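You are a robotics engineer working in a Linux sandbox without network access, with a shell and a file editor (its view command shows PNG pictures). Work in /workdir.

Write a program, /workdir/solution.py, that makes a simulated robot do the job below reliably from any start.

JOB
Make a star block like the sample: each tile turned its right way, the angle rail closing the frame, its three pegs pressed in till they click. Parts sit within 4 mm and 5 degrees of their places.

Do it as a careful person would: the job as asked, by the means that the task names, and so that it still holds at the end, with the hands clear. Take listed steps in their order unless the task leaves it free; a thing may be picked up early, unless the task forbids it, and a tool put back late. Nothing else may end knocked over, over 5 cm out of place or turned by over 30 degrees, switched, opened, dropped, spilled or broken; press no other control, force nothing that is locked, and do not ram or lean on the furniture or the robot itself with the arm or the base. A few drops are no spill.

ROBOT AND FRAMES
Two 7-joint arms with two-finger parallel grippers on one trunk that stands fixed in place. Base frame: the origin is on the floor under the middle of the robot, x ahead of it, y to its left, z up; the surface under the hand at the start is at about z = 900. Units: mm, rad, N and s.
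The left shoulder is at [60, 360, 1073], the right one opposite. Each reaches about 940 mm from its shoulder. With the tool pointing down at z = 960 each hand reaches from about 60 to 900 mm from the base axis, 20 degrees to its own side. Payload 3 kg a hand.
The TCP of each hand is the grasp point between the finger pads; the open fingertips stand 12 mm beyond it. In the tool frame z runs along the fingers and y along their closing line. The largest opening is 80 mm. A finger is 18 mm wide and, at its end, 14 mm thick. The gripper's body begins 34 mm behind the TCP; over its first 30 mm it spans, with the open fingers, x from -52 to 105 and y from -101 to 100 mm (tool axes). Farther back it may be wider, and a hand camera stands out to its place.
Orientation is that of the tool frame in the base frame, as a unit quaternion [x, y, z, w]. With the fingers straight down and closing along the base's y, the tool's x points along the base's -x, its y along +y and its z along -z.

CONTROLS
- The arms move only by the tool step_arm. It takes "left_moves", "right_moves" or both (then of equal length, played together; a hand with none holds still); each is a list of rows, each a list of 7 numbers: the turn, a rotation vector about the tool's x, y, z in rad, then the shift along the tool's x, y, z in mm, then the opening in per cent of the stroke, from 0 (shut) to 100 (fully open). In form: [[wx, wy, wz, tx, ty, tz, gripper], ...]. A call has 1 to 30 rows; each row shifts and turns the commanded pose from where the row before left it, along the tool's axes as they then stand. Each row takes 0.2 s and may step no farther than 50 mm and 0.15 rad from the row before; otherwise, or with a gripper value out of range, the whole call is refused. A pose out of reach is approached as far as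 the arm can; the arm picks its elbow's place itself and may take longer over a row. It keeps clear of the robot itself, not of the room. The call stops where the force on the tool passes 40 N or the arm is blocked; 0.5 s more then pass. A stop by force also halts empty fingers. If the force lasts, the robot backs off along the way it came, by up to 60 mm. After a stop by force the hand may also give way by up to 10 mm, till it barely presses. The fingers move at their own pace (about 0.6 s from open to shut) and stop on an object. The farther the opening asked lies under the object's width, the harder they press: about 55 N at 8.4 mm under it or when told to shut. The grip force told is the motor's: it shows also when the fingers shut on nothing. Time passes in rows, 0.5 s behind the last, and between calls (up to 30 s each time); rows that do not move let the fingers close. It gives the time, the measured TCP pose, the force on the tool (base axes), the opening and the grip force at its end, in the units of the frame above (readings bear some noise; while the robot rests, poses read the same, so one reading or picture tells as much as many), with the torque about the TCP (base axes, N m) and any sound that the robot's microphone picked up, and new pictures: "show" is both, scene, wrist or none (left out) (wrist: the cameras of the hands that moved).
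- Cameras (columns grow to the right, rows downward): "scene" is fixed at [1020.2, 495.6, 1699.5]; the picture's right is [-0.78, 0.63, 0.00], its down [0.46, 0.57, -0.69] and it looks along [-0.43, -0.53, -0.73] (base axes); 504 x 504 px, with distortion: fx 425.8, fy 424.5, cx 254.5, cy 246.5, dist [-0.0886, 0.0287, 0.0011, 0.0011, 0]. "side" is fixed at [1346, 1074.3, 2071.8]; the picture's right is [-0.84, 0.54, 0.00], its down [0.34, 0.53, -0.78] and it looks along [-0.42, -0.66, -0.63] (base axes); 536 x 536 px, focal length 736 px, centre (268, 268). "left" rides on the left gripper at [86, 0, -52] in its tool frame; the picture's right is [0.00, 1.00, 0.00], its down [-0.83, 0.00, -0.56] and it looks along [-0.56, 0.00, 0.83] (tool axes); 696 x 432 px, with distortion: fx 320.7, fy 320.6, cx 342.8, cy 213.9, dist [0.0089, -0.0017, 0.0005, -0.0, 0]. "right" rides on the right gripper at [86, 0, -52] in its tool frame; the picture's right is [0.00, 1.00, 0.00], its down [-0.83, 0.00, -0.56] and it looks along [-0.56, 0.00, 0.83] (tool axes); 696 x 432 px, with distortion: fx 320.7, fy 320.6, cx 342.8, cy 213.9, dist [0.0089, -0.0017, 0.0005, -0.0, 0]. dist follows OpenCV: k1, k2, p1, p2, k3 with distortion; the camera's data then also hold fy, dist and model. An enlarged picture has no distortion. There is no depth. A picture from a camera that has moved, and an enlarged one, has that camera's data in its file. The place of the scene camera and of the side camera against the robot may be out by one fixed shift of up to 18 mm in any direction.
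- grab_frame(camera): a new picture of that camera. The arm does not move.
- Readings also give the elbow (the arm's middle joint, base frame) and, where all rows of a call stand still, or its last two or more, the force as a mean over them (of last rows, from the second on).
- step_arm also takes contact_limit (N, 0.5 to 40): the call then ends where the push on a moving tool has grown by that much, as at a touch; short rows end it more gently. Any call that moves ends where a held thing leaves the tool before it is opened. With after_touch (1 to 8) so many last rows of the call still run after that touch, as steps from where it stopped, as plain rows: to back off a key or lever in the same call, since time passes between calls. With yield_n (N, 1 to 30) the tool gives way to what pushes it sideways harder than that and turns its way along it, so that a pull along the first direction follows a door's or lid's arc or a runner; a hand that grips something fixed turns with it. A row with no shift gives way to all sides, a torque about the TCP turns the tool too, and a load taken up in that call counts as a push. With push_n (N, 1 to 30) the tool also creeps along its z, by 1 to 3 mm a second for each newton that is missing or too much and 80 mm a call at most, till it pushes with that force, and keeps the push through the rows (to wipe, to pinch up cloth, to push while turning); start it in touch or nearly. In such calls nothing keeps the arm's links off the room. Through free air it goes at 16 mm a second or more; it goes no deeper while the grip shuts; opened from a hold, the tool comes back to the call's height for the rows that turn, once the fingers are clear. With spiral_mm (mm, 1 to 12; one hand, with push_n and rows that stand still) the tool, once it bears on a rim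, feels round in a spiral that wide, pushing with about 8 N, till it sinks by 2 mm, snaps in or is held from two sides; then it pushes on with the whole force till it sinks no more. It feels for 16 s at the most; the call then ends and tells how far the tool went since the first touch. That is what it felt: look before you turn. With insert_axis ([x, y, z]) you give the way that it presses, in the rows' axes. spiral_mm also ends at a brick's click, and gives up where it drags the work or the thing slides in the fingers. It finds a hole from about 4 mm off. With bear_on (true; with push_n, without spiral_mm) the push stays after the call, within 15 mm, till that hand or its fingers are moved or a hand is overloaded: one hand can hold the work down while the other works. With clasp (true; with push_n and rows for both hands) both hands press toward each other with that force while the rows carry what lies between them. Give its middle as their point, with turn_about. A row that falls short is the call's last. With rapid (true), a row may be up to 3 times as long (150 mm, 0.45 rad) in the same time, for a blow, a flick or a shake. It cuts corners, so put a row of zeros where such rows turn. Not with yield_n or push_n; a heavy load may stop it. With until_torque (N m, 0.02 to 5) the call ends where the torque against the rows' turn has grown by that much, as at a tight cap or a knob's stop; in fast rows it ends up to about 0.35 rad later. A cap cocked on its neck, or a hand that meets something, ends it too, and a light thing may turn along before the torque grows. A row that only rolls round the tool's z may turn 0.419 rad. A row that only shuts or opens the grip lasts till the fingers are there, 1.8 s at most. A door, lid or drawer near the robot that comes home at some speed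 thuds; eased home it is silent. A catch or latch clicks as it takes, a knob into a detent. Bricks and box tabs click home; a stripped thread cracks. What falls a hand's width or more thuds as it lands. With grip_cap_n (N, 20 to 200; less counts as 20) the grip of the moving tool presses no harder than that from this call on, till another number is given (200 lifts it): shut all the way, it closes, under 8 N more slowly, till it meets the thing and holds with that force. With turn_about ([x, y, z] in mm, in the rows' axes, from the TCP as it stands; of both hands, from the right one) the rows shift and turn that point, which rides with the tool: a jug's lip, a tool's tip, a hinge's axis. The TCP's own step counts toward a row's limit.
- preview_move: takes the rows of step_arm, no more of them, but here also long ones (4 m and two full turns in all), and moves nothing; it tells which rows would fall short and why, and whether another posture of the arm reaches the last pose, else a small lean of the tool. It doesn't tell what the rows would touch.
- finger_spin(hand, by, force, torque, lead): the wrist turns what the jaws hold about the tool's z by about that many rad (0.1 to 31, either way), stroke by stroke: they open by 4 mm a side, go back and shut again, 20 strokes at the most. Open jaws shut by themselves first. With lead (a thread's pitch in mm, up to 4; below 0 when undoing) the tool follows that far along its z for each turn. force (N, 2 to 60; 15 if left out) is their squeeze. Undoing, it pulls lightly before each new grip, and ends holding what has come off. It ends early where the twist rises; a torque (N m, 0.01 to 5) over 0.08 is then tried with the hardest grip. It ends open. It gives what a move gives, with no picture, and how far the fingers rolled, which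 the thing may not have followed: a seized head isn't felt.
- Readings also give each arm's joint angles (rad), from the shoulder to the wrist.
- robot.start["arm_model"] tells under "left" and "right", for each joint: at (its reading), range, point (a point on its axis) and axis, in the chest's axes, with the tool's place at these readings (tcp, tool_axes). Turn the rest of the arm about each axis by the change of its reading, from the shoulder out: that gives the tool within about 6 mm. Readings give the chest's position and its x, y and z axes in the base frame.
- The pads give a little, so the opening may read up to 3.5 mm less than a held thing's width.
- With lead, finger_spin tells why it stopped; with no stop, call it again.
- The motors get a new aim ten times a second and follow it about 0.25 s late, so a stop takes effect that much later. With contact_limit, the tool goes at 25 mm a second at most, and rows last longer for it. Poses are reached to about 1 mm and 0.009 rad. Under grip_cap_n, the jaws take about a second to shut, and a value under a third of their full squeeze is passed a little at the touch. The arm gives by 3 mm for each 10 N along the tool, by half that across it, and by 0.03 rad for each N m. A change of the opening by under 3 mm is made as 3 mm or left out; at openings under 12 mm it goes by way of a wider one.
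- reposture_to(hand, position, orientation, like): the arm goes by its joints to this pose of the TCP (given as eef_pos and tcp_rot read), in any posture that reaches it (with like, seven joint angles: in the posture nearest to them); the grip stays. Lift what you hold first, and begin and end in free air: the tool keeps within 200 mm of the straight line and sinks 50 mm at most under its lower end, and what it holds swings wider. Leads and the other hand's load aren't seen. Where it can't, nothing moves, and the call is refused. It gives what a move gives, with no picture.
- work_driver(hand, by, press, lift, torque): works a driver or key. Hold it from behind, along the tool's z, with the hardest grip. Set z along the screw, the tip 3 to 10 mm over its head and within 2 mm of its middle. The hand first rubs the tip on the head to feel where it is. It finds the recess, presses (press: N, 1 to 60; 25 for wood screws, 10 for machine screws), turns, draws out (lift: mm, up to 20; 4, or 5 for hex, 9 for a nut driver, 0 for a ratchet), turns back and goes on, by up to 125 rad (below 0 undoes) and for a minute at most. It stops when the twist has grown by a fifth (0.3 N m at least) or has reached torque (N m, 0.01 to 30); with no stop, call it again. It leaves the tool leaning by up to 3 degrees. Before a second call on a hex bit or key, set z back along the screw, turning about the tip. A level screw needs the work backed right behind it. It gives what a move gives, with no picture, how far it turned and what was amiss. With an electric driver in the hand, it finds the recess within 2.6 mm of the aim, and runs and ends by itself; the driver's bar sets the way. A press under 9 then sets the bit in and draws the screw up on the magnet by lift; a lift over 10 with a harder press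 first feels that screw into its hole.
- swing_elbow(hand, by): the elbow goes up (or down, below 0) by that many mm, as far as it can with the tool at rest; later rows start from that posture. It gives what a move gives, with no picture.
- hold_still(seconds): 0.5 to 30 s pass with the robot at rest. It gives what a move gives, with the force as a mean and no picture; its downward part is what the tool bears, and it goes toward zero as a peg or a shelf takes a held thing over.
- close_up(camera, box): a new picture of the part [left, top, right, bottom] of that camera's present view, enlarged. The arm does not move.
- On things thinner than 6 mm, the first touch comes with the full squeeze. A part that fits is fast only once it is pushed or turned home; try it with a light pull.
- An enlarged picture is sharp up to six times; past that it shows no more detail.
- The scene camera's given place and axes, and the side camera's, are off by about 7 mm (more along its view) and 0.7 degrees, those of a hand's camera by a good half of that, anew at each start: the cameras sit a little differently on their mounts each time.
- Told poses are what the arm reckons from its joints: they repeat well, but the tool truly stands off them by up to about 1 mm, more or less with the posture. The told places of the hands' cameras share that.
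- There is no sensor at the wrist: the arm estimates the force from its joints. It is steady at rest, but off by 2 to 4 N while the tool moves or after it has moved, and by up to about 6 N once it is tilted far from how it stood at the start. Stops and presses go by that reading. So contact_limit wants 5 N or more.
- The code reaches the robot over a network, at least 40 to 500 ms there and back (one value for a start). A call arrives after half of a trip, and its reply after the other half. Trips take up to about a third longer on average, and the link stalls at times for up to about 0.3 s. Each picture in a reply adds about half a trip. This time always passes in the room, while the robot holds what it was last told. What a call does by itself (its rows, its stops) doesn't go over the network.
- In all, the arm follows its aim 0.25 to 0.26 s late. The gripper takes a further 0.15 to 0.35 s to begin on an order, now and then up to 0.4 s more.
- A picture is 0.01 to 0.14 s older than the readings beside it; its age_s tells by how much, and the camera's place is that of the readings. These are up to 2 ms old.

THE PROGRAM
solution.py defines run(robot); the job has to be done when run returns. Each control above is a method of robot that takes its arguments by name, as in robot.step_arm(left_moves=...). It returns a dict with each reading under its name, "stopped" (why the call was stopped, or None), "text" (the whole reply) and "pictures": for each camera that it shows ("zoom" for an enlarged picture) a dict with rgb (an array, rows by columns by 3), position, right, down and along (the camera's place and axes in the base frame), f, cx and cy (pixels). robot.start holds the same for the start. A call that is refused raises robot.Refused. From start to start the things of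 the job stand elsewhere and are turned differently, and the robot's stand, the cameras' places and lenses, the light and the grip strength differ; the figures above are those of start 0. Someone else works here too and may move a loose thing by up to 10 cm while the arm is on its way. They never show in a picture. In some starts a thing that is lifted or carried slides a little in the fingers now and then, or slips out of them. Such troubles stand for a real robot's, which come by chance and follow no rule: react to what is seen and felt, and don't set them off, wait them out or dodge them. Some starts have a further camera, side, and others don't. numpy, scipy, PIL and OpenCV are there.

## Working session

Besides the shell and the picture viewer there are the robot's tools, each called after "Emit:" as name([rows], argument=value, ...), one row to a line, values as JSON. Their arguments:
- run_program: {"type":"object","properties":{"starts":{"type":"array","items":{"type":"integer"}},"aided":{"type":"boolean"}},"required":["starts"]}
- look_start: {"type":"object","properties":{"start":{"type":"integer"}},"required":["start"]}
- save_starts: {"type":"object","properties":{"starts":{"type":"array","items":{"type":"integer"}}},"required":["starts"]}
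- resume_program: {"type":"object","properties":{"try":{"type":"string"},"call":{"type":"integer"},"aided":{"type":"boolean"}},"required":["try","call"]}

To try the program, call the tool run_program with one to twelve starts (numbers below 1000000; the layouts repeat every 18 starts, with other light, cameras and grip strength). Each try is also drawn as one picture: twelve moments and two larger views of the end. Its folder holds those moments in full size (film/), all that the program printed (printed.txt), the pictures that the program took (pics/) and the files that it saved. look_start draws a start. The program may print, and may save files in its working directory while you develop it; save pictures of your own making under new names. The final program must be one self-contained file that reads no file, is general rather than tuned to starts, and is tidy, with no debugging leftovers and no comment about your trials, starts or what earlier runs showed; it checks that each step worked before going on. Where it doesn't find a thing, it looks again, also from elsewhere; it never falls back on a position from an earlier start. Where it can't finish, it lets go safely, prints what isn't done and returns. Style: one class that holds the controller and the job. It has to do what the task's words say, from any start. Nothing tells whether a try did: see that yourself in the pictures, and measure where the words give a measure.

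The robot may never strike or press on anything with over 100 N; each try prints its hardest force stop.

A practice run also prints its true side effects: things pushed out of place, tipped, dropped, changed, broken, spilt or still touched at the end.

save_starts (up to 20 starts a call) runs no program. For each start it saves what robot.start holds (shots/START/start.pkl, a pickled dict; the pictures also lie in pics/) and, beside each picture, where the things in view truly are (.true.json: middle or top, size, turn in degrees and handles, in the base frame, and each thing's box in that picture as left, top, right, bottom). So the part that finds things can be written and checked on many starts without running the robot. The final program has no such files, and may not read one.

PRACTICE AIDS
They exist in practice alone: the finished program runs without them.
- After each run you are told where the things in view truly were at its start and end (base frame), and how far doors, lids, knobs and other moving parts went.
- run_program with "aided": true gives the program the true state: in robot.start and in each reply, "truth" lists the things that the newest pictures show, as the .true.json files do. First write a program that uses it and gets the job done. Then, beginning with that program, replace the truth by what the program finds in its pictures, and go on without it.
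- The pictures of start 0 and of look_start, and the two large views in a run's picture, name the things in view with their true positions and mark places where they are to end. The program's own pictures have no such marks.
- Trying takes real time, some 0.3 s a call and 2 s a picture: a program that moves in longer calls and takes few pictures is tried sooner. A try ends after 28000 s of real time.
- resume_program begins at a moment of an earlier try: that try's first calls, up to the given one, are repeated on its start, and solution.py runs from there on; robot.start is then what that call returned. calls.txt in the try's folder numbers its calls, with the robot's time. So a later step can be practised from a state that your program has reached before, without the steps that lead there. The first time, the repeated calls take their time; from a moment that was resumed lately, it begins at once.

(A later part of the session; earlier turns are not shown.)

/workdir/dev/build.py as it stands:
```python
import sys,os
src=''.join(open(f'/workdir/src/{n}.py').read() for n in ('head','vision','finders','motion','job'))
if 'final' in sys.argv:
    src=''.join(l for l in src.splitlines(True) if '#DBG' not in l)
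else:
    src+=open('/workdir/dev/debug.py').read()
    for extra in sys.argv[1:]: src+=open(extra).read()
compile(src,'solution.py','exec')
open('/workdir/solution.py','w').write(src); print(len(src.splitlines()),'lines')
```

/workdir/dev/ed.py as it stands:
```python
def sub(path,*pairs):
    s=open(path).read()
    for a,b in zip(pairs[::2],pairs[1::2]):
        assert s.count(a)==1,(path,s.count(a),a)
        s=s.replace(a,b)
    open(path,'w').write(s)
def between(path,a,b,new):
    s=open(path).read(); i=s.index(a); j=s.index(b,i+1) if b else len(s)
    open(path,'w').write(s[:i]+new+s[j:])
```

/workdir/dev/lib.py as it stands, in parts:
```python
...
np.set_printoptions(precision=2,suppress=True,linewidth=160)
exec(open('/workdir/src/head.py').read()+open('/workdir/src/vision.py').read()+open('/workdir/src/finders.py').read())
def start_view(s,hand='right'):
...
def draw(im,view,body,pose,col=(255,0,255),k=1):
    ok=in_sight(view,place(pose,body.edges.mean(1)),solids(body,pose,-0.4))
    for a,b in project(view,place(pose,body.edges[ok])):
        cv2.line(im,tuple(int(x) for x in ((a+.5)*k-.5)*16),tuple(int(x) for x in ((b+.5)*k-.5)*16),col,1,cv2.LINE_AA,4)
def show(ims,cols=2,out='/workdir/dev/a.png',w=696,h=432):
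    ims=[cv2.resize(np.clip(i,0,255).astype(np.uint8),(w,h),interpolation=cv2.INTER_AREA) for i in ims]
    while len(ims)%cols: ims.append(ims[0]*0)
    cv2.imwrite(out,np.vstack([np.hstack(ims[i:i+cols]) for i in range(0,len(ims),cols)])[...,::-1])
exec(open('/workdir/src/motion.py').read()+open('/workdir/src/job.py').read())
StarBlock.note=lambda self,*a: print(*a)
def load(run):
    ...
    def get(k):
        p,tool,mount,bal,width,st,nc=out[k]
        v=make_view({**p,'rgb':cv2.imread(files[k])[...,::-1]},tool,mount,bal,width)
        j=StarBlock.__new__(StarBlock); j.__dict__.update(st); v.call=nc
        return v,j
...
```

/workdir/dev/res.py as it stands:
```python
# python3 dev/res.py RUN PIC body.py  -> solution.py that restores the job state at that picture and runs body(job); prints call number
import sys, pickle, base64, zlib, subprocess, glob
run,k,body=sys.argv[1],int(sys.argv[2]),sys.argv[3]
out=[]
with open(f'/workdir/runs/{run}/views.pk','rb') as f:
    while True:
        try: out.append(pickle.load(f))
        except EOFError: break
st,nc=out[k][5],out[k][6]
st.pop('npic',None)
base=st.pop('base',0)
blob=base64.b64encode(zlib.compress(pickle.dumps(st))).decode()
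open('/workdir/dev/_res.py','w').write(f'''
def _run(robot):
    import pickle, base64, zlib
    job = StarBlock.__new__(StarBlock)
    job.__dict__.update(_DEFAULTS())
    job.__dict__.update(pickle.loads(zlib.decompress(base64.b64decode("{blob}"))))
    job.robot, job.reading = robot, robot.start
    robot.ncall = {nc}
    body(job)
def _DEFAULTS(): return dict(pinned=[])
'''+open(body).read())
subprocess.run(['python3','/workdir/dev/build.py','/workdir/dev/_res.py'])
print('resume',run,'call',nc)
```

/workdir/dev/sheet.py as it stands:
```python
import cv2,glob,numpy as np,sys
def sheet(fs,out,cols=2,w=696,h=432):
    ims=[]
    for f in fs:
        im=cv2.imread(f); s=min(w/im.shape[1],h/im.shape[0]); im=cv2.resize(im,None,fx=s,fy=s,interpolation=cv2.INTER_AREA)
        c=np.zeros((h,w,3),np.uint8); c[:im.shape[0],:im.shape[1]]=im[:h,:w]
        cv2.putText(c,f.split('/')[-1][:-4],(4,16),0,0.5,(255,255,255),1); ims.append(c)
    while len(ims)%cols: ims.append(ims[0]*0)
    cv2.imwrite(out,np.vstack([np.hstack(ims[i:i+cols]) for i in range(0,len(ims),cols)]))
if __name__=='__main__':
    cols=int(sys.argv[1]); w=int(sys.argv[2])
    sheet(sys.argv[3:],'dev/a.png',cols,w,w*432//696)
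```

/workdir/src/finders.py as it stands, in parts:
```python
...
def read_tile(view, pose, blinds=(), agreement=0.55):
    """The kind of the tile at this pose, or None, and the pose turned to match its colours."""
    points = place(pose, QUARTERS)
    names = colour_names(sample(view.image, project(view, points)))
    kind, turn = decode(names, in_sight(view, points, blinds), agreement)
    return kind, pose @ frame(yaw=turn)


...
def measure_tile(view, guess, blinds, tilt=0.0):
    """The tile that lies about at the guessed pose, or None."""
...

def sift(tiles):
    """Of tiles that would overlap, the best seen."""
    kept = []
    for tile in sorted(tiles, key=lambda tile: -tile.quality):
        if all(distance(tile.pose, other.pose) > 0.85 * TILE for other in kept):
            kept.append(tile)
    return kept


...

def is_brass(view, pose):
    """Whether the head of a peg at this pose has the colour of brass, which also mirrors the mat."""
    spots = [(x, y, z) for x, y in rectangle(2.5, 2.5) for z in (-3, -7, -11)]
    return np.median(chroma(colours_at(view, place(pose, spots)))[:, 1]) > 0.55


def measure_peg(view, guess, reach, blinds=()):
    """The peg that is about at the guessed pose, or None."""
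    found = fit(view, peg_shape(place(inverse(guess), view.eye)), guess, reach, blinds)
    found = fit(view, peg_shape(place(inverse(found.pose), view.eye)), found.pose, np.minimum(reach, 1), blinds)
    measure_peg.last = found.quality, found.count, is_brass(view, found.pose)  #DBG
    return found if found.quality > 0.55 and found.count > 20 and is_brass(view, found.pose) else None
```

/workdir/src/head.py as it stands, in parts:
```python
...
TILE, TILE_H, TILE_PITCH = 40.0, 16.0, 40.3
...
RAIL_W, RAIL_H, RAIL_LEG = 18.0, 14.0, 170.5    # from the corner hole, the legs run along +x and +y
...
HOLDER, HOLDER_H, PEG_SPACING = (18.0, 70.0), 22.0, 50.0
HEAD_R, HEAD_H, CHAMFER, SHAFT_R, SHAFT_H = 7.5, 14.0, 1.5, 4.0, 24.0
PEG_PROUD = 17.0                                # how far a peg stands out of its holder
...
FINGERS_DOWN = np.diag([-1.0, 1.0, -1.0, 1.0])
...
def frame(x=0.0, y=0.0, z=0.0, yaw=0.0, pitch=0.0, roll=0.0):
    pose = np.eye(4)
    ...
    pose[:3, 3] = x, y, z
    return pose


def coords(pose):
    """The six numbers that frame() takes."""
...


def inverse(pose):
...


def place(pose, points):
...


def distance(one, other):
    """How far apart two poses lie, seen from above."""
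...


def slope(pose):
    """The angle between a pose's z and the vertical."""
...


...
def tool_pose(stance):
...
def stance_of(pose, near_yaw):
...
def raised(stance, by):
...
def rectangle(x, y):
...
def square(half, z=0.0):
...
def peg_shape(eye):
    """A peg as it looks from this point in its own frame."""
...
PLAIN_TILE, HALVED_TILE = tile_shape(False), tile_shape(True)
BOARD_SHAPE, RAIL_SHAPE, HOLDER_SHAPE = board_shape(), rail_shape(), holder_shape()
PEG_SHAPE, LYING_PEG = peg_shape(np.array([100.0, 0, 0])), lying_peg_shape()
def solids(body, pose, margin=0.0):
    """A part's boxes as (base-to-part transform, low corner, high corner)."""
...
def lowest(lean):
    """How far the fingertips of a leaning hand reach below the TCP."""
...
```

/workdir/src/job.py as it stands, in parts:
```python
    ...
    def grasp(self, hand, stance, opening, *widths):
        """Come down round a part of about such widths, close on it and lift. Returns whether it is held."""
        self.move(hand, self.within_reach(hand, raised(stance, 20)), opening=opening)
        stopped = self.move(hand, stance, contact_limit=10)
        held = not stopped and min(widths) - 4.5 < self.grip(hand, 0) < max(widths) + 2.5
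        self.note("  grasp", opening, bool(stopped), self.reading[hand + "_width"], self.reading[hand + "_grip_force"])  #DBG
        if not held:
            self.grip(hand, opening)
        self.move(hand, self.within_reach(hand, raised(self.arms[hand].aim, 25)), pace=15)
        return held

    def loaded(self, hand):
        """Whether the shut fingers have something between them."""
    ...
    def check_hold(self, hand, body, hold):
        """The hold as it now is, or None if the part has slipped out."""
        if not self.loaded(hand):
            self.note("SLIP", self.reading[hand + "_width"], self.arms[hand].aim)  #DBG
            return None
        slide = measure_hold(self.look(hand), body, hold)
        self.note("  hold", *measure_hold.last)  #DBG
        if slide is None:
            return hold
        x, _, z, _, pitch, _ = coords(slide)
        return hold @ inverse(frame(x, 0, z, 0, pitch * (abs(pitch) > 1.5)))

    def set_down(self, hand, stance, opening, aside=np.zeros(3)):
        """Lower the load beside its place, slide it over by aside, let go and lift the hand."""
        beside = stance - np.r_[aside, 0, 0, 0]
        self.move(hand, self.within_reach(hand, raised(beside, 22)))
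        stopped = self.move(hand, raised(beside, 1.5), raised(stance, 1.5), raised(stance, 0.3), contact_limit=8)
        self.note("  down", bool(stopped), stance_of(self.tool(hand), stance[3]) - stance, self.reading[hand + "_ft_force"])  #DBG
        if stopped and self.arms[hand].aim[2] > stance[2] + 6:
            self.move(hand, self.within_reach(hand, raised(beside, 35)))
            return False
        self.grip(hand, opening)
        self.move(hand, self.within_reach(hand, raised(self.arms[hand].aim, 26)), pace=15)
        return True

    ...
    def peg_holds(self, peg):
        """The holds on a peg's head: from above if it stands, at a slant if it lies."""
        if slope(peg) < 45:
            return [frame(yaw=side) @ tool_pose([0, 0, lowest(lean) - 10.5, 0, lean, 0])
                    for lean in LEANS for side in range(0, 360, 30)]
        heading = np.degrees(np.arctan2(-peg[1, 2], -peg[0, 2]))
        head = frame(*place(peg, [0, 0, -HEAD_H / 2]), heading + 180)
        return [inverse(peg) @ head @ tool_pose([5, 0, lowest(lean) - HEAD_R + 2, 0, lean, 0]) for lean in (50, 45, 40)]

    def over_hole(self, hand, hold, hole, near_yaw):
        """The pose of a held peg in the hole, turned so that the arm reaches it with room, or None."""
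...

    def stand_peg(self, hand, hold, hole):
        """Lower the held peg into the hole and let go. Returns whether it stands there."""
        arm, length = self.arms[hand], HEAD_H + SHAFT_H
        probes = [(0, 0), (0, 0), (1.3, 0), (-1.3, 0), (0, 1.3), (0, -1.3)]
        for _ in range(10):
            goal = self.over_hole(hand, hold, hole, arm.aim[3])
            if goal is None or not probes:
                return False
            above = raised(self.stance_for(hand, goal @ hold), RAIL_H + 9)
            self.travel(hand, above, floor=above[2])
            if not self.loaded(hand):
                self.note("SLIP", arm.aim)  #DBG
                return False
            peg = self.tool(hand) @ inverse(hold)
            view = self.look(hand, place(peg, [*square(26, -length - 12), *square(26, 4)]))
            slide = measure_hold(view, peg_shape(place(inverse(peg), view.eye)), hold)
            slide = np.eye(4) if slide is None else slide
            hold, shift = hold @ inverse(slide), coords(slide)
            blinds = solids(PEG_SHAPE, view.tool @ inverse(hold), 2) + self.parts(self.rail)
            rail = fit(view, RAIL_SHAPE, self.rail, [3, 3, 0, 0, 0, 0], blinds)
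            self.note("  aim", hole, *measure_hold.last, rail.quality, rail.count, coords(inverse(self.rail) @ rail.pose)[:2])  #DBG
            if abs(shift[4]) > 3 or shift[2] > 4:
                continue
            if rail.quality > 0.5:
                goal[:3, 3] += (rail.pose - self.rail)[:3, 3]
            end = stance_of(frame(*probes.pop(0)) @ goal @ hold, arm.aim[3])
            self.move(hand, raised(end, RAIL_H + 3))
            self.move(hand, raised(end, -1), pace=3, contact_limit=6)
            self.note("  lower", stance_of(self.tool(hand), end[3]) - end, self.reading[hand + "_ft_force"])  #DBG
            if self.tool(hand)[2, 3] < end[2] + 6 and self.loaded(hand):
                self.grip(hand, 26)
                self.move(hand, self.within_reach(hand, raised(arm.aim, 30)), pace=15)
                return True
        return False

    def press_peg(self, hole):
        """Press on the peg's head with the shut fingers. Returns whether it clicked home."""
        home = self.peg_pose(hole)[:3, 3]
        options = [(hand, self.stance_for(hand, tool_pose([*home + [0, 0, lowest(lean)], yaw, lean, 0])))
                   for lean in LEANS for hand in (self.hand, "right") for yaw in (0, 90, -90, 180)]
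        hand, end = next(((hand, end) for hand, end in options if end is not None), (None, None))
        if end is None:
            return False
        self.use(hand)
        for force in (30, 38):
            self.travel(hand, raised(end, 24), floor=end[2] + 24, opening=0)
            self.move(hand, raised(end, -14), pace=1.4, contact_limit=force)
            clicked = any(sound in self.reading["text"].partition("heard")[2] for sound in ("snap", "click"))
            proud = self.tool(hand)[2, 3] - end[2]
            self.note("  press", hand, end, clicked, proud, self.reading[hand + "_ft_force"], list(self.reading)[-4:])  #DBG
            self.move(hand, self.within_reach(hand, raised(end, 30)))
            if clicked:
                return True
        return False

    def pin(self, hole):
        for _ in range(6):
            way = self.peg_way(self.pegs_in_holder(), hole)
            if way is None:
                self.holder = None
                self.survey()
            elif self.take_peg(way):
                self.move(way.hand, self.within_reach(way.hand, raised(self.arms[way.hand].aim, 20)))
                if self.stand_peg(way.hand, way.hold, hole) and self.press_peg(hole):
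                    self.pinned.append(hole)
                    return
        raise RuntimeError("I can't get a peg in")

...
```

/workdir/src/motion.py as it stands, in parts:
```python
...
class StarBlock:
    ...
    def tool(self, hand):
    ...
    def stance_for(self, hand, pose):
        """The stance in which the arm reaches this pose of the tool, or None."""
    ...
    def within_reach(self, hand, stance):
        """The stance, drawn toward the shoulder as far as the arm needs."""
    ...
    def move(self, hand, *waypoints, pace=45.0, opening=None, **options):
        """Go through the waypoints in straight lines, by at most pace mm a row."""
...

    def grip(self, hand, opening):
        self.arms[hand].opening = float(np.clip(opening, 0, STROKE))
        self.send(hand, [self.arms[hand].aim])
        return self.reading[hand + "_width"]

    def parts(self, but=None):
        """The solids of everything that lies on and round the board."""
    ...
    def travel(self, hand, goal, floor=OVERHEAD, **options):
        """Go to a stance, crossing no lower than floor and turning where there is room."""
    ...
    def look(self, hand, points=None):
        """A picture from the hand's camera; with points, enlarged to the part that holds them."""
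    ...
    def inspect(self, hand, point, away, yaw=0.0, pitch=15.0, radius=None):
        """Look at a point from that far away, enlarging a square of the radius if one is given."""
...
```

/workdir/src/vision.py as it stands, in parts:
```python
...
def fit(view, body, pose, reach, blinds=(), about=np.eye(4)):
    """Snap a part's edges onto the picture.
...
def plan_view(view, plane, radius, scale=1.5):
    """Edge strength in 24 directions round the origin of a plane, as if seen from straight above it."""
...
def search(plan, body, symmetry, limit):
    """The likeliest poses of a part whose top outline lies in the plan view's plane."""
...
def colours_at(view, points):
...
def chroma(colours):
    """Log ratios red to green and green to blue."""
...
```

View /workdir/dev/a.png

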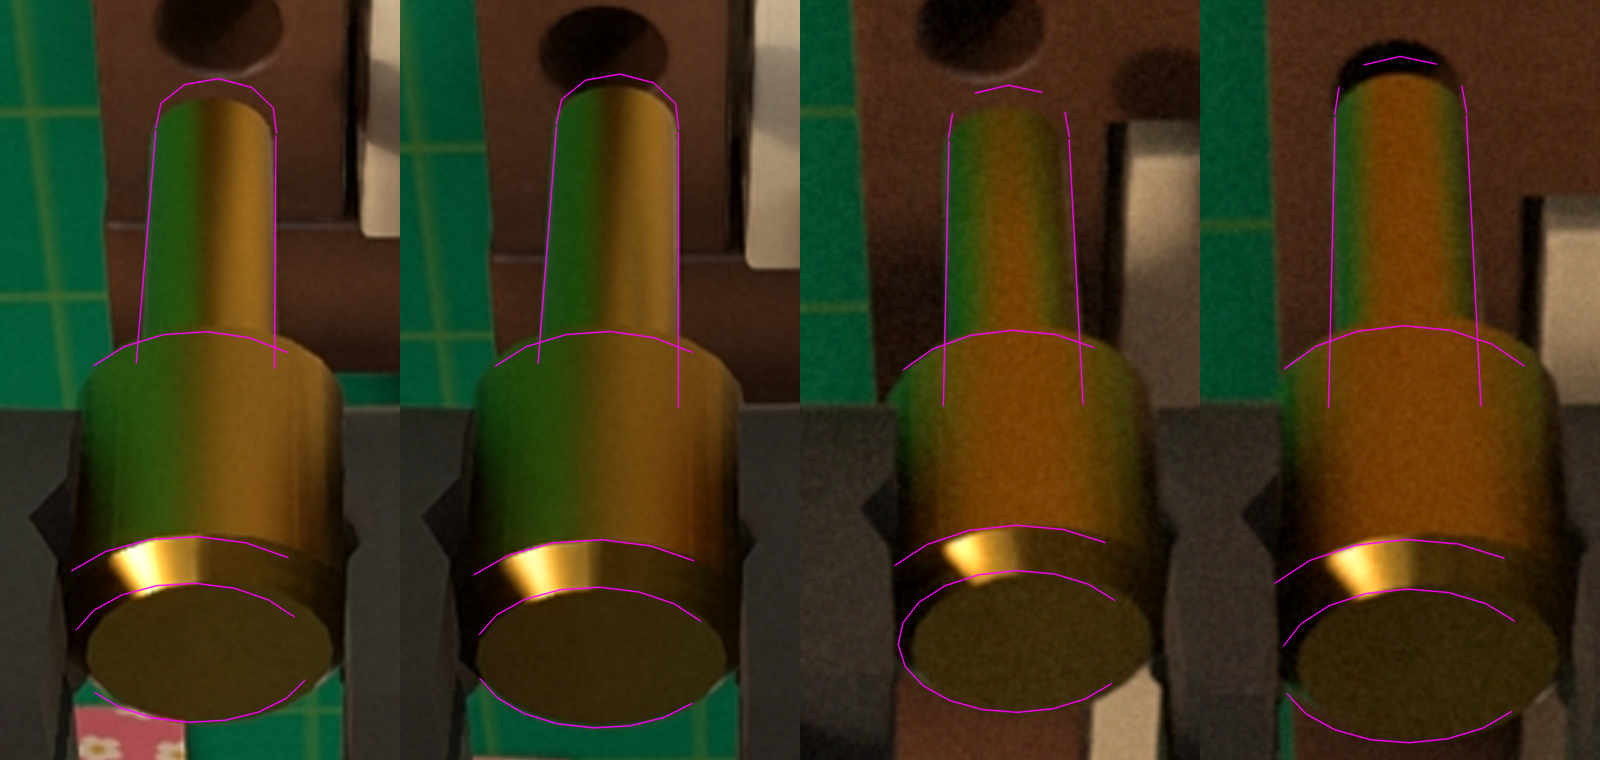

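```bash
cd /workdir
cat > dev/b1.py <<'EOF'
def body(j):
    for p in ([555,65,908],[470,-205,905]):
        p=np.array(p,float)
        j.inspect('right',p,260,0,25,130)
        j.inspect('right',p,170,0,30,45)
    print(repr(j.reading.get('heard')))
EOF
python3 dev/res.py 013_start1 15 dev/b1.py
```

```text
1519 lines
resume 013_start1 call 438
```

Emit:
resume_program(try="013_start1", call=438)

```text
start 1: the program ran to its end; ended at 826 s after 8 calls; force stops 0; side effects: none; picture: runs/014_start1/film.png
truly, at the start (base frame, mm): tile board middle [665.0, -125.0, 917.0], turned -90.0 degrees; plain tile middle [465.0, -372.0, 908.0], turned -88.0 degrees; triangle tile middle [459.0, -56.0, 908.0], turned 96.0 degrees; triangle tile middle [794.0, 55.0, 911.0], turned 4.0 degrees; plain tile middle [482.0, 70.0, 908.0], turned 174.0 degrees; triangle tile middle [794.0, -346.0, 911.0], turned -90.0 degrees; triangle tile middle [646.0, 55.0, 911.0], turned 2.0 degrees; triangle tile middle [720.0, 55.0, 911.0], turned 91.0 degrees; triangle tile middle [486.0, 12.0, 908.0], turned -90.0 degrees; triangle tile middle [466.0, -127.0, 908.0], turned 0.0 degrees; triangle tile middle [572.0, -346.0, 911.0], turned -178.0 degrees; triangle tile middle [471.0, -305.0, 908.0], turned -83.0 degrees; triangle tile middle [468.0, 195.0, 908.0], turned -165.0 degrees; plain tile middle [646.0, -346.0, 911.0], turned 175.0 degrees; triangle tile middle [457.0, -195.0, 908.0], turned 172.0 degrees; triangle tile middle [720.0, -346.0, 911.0], turned -180.0 degrees
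truly, at the end (base frame, mm): tile board middle [665.0, -125.0, 917.0], turned -90.0 degrees; plain tile middle [726.0, -184.0, 925.0], turned -90.0 degrees; triangle tile middle [726.0, -104.0, 925.0], turned 90.0 degrees; triangle tile middle [605.0, -144.0, 925.0], turned -90.0 degrees; plain tile middle [605.0, -64.0, 925.0], turned 180.0 degrees; triangle tile middle [646.0, -185.0, 925.0], turned 89.0 degrees; triangle tile middle [646.0, -104.0, 925.0], turned 0.0 degrees; triangle tile middle [646.0, -144.0, 925.0], turned 91.0 degrees; triangle tile middle [686.0, -64.0, 925.0], turned -90.0 degrees; triangle tile middle [686.0, -185.0, 925.0], turned -1.0 degrees; triangle tile middle [686.0, -144.0, 925.0], turned 180.0 degrees; triangle tile middle [686.0, -104.0, 925.0], turned -90.0 degrees; triangle tile middle [646.0, -64.0, 925.0], turned 180.0 degrees; plain tile middle [606.0, -184.0, 925.0], turned -91.0 degrees; triangle tile middle [726.0, -144.0, 925.0], turned 180.0 degrees; triangle tile middle [606.0, -104.0, 925.0], turned 0.0 degrees
None
cpu 0
```

```bash
cd /workdir && tail -3 runs/014_start1/calls.txt; python3 dev/sheet.py 2 696 $(ls runs/014_start1/pics/*.png | tail -4)
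```

```text
444 823.7 s close_up
445 825.4 s step_arm
446 825.6 s close_up
```

View /workdir/dev/a.png

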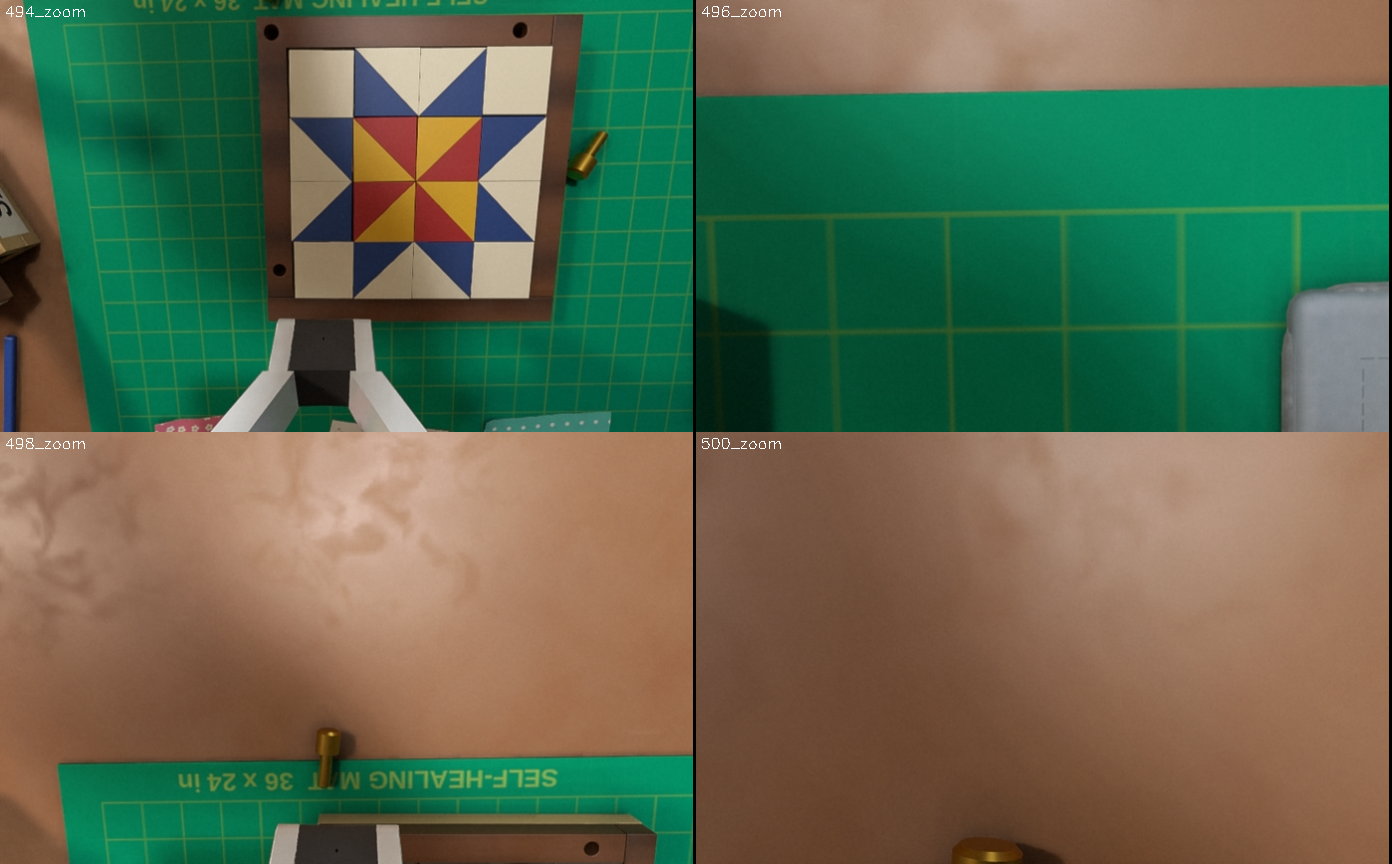

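```bash
cd /workdir
cat > dev/e1.py <<'EOF'
exec(open('/workdir/dev/ed.py').read())
sub('src/head.py',"7.5, 14.0, 1.5, 4.0, 24.0","7.5, 14.0, 1.5, 4.0, 22.0")
open('src/finders.py','a').write('''

def find_fallen_pegs(view, centre, radius, levels, blinds):
    """The poses of the pegs that lie on their sides at these heights."""
    pegs = []
    for level in levels:
        for guess in search(plan_view(view, frame(*centre[:2], level + HEAD_R), radius, 1.0), LYING_PEG, 360, 300):
            guess = guess @ frame(pitch=-90)
            if is_brass(view, guess):
                pegs += filter(None, [measure_peg(view, guess, [0, 3, 3, 0, 0, 8], blinds)])
    return [peg.pose for peg in sift(pegs, 2 * HEAD_R)]
''')
sub('src/finders.py','''def sift(tiles):
    """Of tiles that would overlap, the best seen."""
    kept = []
    for tile in sorted(tiles, key=lambda tile: -tile.quality):
        if all(distance(tile.pose, other.pose) > 0.85 * TILE for other in kept):
            kept.append(tile)
''','''def sift(parts, room=0.85 * TILE):
    """Of parts that would overlap, the best seen."""
    kept = []
    for part in sorted(parts, key=lambda part: -part.quality):
        if all(distance(part.pose, other.pose) > room for other in kept):
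            kept.append(part)
''')
EOF
python3 dev/e1.py; cat > dev/t18.py <<'EOF'
exec(open('/workdir/dev/lib.py').read())
ims=[]
for run,ks in (('013_start1',(15,18,23)),('014_start1',(0,2))):
  g=load(run)
  for k in ks:
    v,j=g(k); im=v.image.clip(0,255).astype(np.uint8).copy(); t=time.time()
    ps=find_fallen_pegs(v,place(j.board,[-100,50,0]),300,[901.5,933],[])
    print(run,k,round(time.time()-t,1))
    for p in ps:
        f=measure_peg(v,p,[0,1,1,0,0,2]); print('   ',p[:3,3],-p[:3,2],measure_peg.last)
        draw(im,v,peg_shape(place(inverse(p),v.eye)),p)
    ims.append(im)
show(ims)
EOF
python3 dev/t18.py
```

```text
013_start1 15 1.5
    [ 503.99 -217.35  909.  ] [-1.   -0.05 -0.  ] (np.float64(0.9210526315789473), 35, np.True_)
    [557.34  94.4  909.  ] [ 0.24 -0.97 -0.  ] (np.float64(0.7288135593220338), 43, np.True_)
    [562.1   79.14 909.  ] [-0.34  0.94 -0.  ] (np.float64(0.7142857142857143), 35, np.True_)
    [551.29  60.03 940.5 ] [ 0.49 -0.87 -0.  ] (np.float64(0.6923076923076923), 36, np.True_)
    [ 723.14 -218.37  940.5 ] [-0.96 -0.29 -0.  ] (np.float64(0.6444444444444445), 29, np.True_)
    [ 756.28 -209.9   909.  ] [-0.88 -0.48 -0.  ] (np.float64(0.6097560975609756), 25, np.True_)
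013_start1 18 1.8
    [555.01  90.05 909.  ] [ 0.28 -0.96 -0.  ] (np.float64(0.925), 37, np.True_)
    [ 758.63 -241.83  909.  ] [-0.79 -0.61 -0.  ] (np.float64(0.7931034482758621), 23, np.True_)
    [541.94 -73.92 909.  ] [ 0.3  -0.95 -0.  ] (np.float64(0.7391304347826086), 34, np.True_)
    [ 716.15 -219.9   940.5 ] [ 1.   -0.06 -0.  ] (np.float64(0.7021276595744681), 33, np.True_)
    [ 539.01 -117.02  940.5 ] [-0.06  1.   -0.  ] (np.float64(0.7083333333333334), 34, np.True_)
    [544.9   73.75 940.5 ] [ 0.68  0.73 -0.  ] (np.float64(0.5652173913043478), 26, np.True_)
    [ 541.02 -190.24  909.  ] [-0.01 -1.   -0.  ] (np.float64(0.6333333333333333), 38, np.True_)
    [ 721.1  -203.46  940.5 ] [ 0.36 -0.93 -0.  ] (np.float64(0.5538461538461539), 36, np.True_)
013_start1 23 1.5
    [557.2   90.03 909.  ] [ 0.19 -0.98 -0.  ] (np.float64(0.8888888888888888), 32, np.True_)
    [ 501.84 -216.72  909.  ] [-1.   -0.04 -0.  ] (np.float64(0.875), 35, np.True_)
    [568.52  54.24 909.  ] [-0.21  0.98 -0.  ] (np.float64(0.8461538461538461), 33, np.True_)
    [537.72  57.12 940.5 ] [ 1.   -0.04 -0.  ] (np.float64(0.7818181818181819), 43, np.True_)
    [538.97  82.08 940.5 ] [ 0.17 -0.98 -0.  ] (np.float64(0.5555555555555556), 20, np.True_)
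014_start1 0 0.9
    [664.81  -3.76 909.  ] [-0.85  0.52 -0.  ] (np.float64(0.64), 32, np.True_)
    [659.14 -27.99 940.5 ] [ 0.03  1.   -0.  ] (np.float64(0.6617647058823529), 45, np.True_)
    [652.41   4.95 909.  ] [ 0.79 -0.61 -0.  ] (np.float64(0.6304347826086957), 29, np.True_)
014_start1 2 0.8
    [ 510.07 -216.28  909.  ] [ 0.99 -0.1  -0.  ] (np.float64(0.8448275862068966), 49, np.True_)
    [ 529.23 -221.47  940.5 ] [ 0.06  1.   -0.  ] (np.float64(0.74), 37, np.True_)
    [ 533.6  -250.42  940.5 ] [ 0.16  0.99 -0.  ] (np.float64(0.6304347826086957), 29, np.True_)
    [ 546.44 -211.64  909.  ] [-0.1   0.99 -0.  ] (np.float64(0.62), 31, np.True_)
```

View /workdir/dev/a.png

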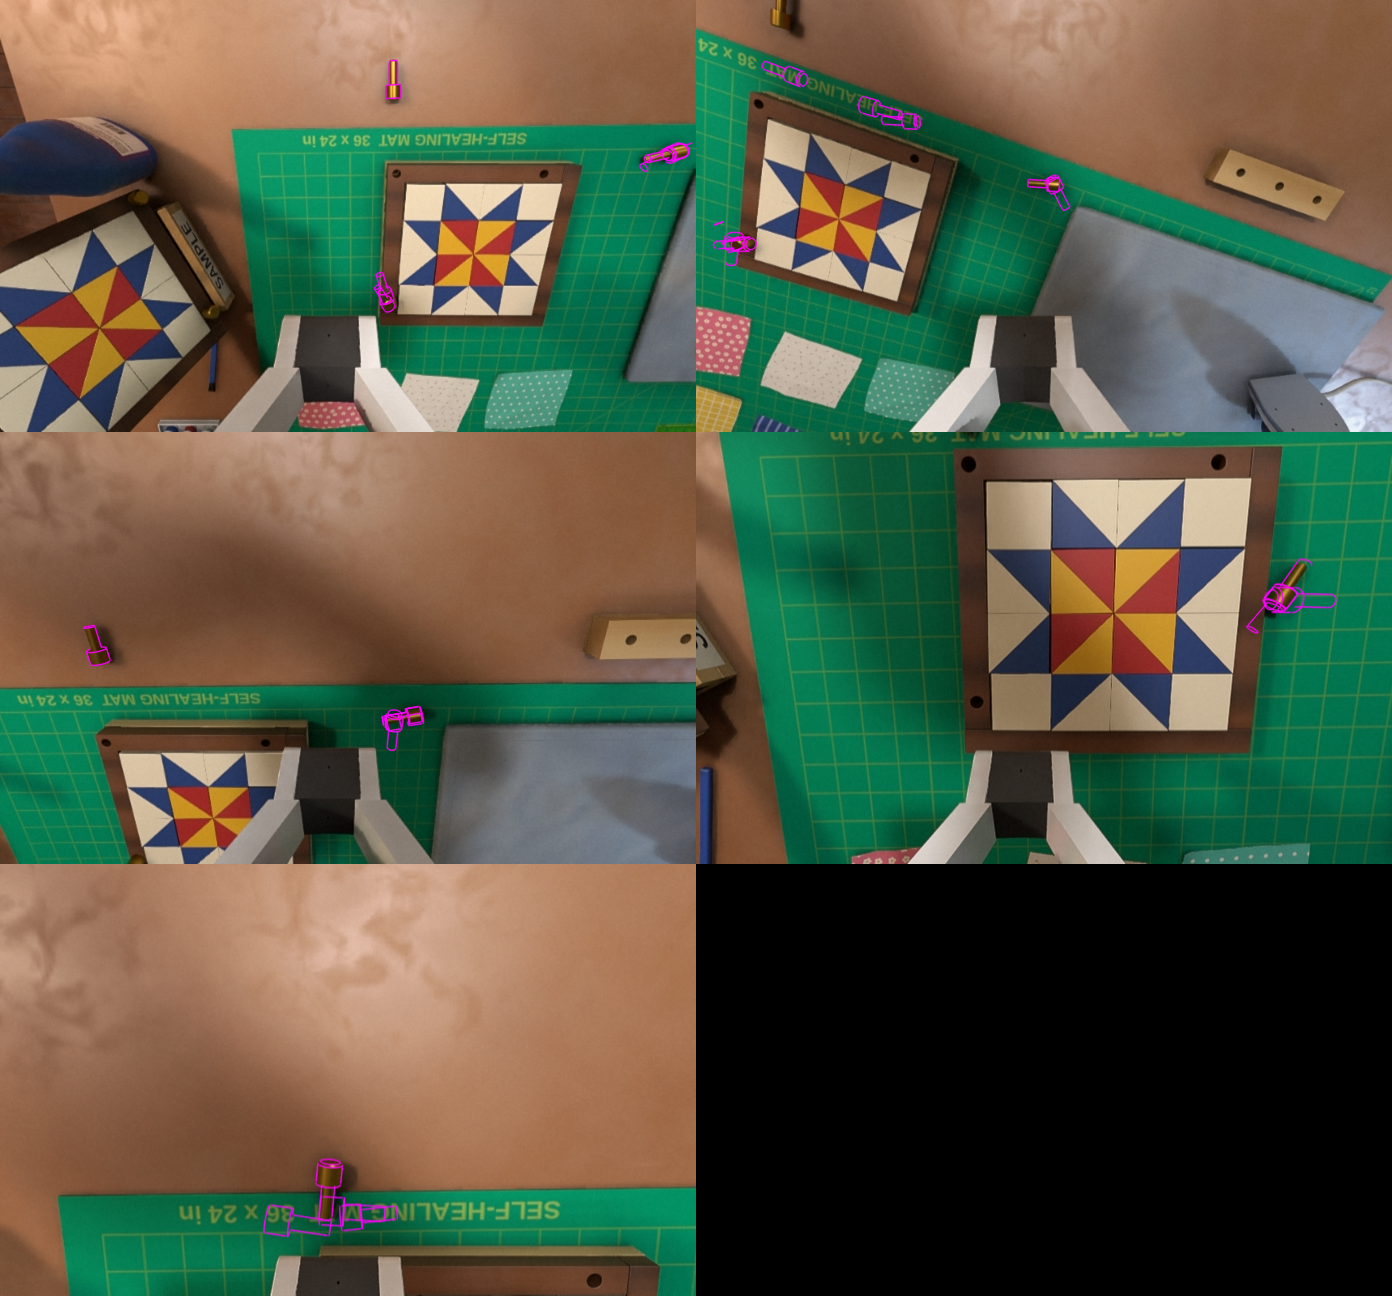

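```bash
cd /workdir && cat > dev/e1.py <<'EOF'
exec(open('/workdir/dev/ed.py').read())
between('src/finders.py','def is_brass(',None,'''def brass_share(view, pose, length):
    """How much of a peg at this pose, so far down from its top, has the colour of brass."""
    spots = [(x, y, z) for x, y in rectangle(1.5, 1.5) for z in np.arange(-2, -length, -2.5)]
    warm, yellow = chroma(colours_at(view, place(pose, spots))).T
    return np.mean((warm > 0.0) & (yellow > 0.6))


def measure_peg(view, guess, reach, blinds=()):
    """The peg that stands in a hole or lies about at the guessed pose, or None."""
    found = fit(view, peg_shape(place(inverse(guess), view.eye)), guess, reach, blinds)
    found = fit(view, peg_shape(place(inverse(found.pose), view.eye)), found.pose, np.minimum(reach, 1), blinds)
    brass = brass_share(view, found.pose, HEAD_H + SHAFT_H * (slope(guess) > 45))
    measure_peg.last = found.quality, found.count, brass  #DBG
    if found.quality < 0.55 or found.count < 20 or brass < 0.55:
        return None
    return SimpleNamespace(pose=found.pose, quality=found.quality + brass)


def measure_held_peg(view, hold):
    """The hold on a peg that hangs upright, as the hand's camera sees it.

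    One picture can't tell a peg that has slid down from one that sits farther from the camera, so
    a clear offset counts as a slide and a slight one as a shift.
    """
    view, peg = SimpleNamespace(**{**vars(view), "fingers": []}), view.tool @ inverse(hold)
    body = peg_shape(place(inverse(peg), view.eye))
    grip = frame(*hold[:3, 3], coords(hold @ FINGERS_DOWN)[3])
    slid = max((fit(view, body, peg @ frame(z=-sag), [0, 1.5, 2, 0, 3, 0], about=grip) for sag in (0, 3, 6, 9)),
               key=lambda found: found.quality)
    sag = (inverse(peg) @ slid.pose)[2, 3]
    start = slid.pose if abs(sag) > 2.5 and slid.quality > 0.6 else peg
    found = fit(view, body, start, [2.5, 1.5, 0, 0, 3, 0], about=grip)
    measure_held_peg.last = slid.quality, sag, found.quality, coords(inverse(peg @ grip) @ found.pose @ grip)  #DBG
    return inverse(found.pose if found.quality > 0.5 else start) @ view.tool


def find_fallen_pegs(view, centre, radius, level, blinds):
    """The pegs that lie on their sides at this height."""
    pegs = []
    for guess in search(plan_view(view, frame(*centre[:2], level + HEAD_R), radius, 1.0), LYING_PEG, 360, 300):
        guess = guess @ frame(z=0.5, pitch=-84)
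        if brass_share(view, guess, HEAD_H + SHAFT_H) > 0.4:
            pegs += filter(None, [measure_peg(view, guess, [0, 3, 3, 0, 4, 8], blinds)])
    return sift(pegs, HEAD_H + SHAFT_H)


def find_strays(view, centre, radius, levels, blinds):
    """The tiles round the centre that lie at one of these heights or lean from one to the next."""
    planes = [frame(*centre[:2], level + TILE_H) for level in levels]
    planes += [frame(*centre[:2], level + 1.5 * TILE_H, yaw, 27) for level in levels[:2] for yaw in range(0, 360, 45)]
    tiles = []
    for plane in planes:
        reach = radius if slope(plane) < 1 else min(radius, 60)
        for guess in search(plan_view(view, plane, reach), PLAIN_TILE, 90, 12 + reach // 3):
            if read_tile(view, guess, blinds)[0]:
                rough = fit(view, PLAIN_TILE, guess, [2, 2, 8, 4, 6, 6], blinds)
                tiles += filter(None, [rough.quality > 0.5 and measure_tile(view, rough.pose, blinds, 6)])
    return tiles
''')
between('src/job.py','''    def stand_peg(''','''    def press_peg(''','''    def stand_peg(self, hand, hold, hole):
        """Lower the held peg into the hole and let go. Returns whether it stands there."""
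        arm = self.arms[hand]
        probes = [(0, 0), (1.3, 0), (-1.3, 0), (0, 1.3), (0, -1.3), (2.8, 0), (-2.8, 0), (0, 0)]
        for _ in range(len(probes) + 3):
            goal = self.over_hole(hand, hold, hole, arm.aim[3])
            if goal is None or not probes:
                return False
            above = raised(self.stance_for(hand, goal @ hold), RAIL_H + 12)
            self.travel(hand, above, floor=above[2])
            if not self.loaded(hand):
                return False
            view = self.look(hand, place(goal, [*square(26, -25), *square(26, 30)]))
            before, hold = hold, measure_held_peg(view, hold)
            blinds = solids(PEG_SHAPE, view.tool @ inverse(hold), 2) + self.parts(self.rail)
            rail = fit(view, RAIL_SHAPE, self.rail, [3, 3, 0, 0, 0, 0], blinds)
            self.note("  aim", hole, *measure_held_peg.last, rail.quality, rail.count, coords(inverse(self.rail) @ rail.pose)[:2])  #DBG
            if slope(before @ inverse(hold)) > 4:
                continue
            if rail.quality > 0.5:
                goal[:3, 3] += (rail.pose - self.rail)[:3, 3]
            end = stance_of(goal @ hold, arm.aim[3])
            end[:2] += frame(yaw=end[3])[:2, :2] @ probes.pop(0)
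            self.move(hand, raised(end, RAIL_H + 4))
            self.move(hand, end, pace=3, contact_limit=8)
            self.note("  lower", stance_of(self.tool(hand), end[3]) - end, self.reading[hand + "_ft_force"])  #DBG
            if self.tool(hand)[2, 3] < end[2] + 7 and self.loaded(hand):
                self.grip(hand, 26)
                self.lift(hand, 30)
                return True
        return False

''')
sub('src/job.py',"lowest(lean) - 10.5","lowest(lean) - HEAD_H",
'''        self.move(hand, self.within_reach(hand, raised(self.arms[hand].aim, 25)), pace=15)
''','''        self.lift(hand, 25)
''','''        self.move(hand, self.within_reach(hand, raised(self.arms[hand].aim, 26)), pace=15)
''','''        self.lift(hand, 26)
''','''                self.move(way.hand, self.within_reach(way.hand, raised(self.arms[way.hand].aim, 20)))
''','''                self.lift(way.hand, 20)
''','''            self.grip(hand, 0)
        return self.reading[hand + "_width"] > 4
''','''            self.grip(hand, 0)
        if self.reading[hand + "_width"] < 4: self.note("SLIP", self.arms[hand].aim)  #DBG
        return self.reading[hand + "_width"] > 4
''','''            self.note("SLIP", self.reading[hand + "_width"], self.arms[hand].aim)  #DBG
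''','',
'''any(sound in self.reading["text"].partition("heard")[2] for sound in ("snap", "click"))''','''any(sound in str(self.reading.get("heard")) for sound in ("snap", "click"))''',
", list(self.reading)[-4:])",", self.reading.get('heard'))")
sub('src/motion.py','''    def grip(self''','''    def lift(self, hand, by):
        return self.move(hand, self.within_reach(hand, raised(self.arms[hand].aim, by)), pace=15)

    def grip(self''')
EOF
python3 dev/e1.py; python3 dev/build.py; sed -i 's/ps=find_fallen_pegs(v,place(j.board,\[-100,50,0\]),300,\[901.5,933\],\[\])/ps=[q.pose for q in find_fallen_pegs(v,place(j.board,[-100,50,0]),300,901.5,[])]/' dev/t18.py; python3 dev/t18.py; cat > dev/t17.py <<'EOF'
exec(open('/workdir/dev/lib.py').read())
g=load('013_start1'); ims=[]
for dz in (0,5):
  hold=frame(z=-dz)@tool_pose([0,0,lowest(0)-10.5,0,0,0])
  for k in (6,7,10,11,12,13):
    v,j=g(k); h=measure_held_peg(v,hold); print(k,*measure_held_peg.last)
EOF
python3 dev/t17.py
```

```text
1549 lines
013_start1 15 0.8
    [ 504.22 -217.41  909.44] [-1.   -0.04 -0.04] (np.float64(0.9347826086956522), 43, np.float64(1.0))
    [557.03  95.06 909.11] [ 0.31 -0.93 -0.19] (np.float64(0.9107142857142857), 51, np.float64(0.9642857142857143))
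    [564.35  43.19 909.49] [-0.01  1.   -0.06] (np.float64(0.6212121212121212), 41, np.float64(0.5714285714285714))
013_start1 18 0.7
    [554.67  90.59 909.56] [ 0.3  -0.94 -0.12] (np.float64(0.8809523809523809), 37, np.float64(1.0))
    [ 502.   -215.6   909.51] [-1.   -0.07 -0.02] (np.float64(0.8378378378378378), 31, np.float64(1.0))
    [561.36  54.53 909.34] [-0.26  0.96 -0.03] (np.float64(0.7727272727272727), 34, np.float64(0.6964285714285714))
    [ 745.96 -226.66  909.33] [ 0.39 -0.92 -0.07] (np.float64(0.5540540540540541), 41, np.float64(0.7142857142857143))
013_start1 23 0.7
    [ 501.7  -216.26  909.6 ] [-1.   -0.06 -0.02] (np.float64(0.875), 35, np.float64(1.0))
    [557.02  90.08 909.5 ] [ 0.26 -0.96 -0.12] (np.float64(0.8461538461538461), 33, np.float64(0.9821428571428571))
    [567.62  40.84 909.44] [-0.2   0.98 -0.05] (np.float64(0.8205128205128205), 32, np.float64(0.5714285714285714))
014_start1 0 0.4
    [665.24  -4.34 909.87] [-0.79  0.59 -0.16] (np.float64(0.8793103448275862), 51, np.float64(0.9285714285714286))
014_start1 2 0.3
    [ 509.88 -216.26  909.68] [ 1.   -0.1  -0.01] (np.float64(0.8), 48, np.float64(1.0))
6 0.5151515151515151 -1.7431038659366322 0.5223880597014925 [ 0.78  0.3   0.    0.    0.3  -0.  ]
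7 0.7014925373134329 0.6490689895512105 0.6176470588235294 [ 0.96  0.26  0.    0.    1.39 -0.  ]
10 0.6666666666666666 0.7540472511898315 0.6212121212121212 [ 1.04  1.48  0.   -0.   -0.17  0.  ]
11 0.703125 -1.8791873206544096 0.6363636363636364 [ 0.64  1.01 -0.   -0.   -0.27 -0.  ]
12 0.7121212121212122 0.024420518287911364 0.7121212121212122 [ 0.03  1.13  0.   -0.   -0.22  0.  ]
13 0.7272727272727273 0.12532605151227472 0.7424242424242424 [ 0.19  0.84  0.    0.   -0.73  0.  ]
6 0.4626865671641791 -4.498256538580449 0.47761194029850745 [ 1.98  0.14  0.01  0.    1.72 -0.  ]
7 0.7313432835820896 -4.398754928887911 0.7164179104477612 [-0.    0.32 -4.4   0.    0.89 -0.  ]
10 0.6666666666666666 -4.242313840477664 0.696969696969697 [-0.02  1.41 -4.24  0.   -0.01  0.  ]
11 0.6363636363636364 -7.2077602911499525 0.5909090909090909 [ 2.81  0.16 -7.24  0.    0.68 -0.  ]
12 0.6818181818181818 -4.961965280599088 0.7121212121212122 [-0.    1.13 -4.96  0.   -0.24  0.  ]
13 0.7121212121212122 -4.805413165960999 0.7272727272727273 [ 0.01  0.84 -4.8   0.   -0.85  0.  ]
```

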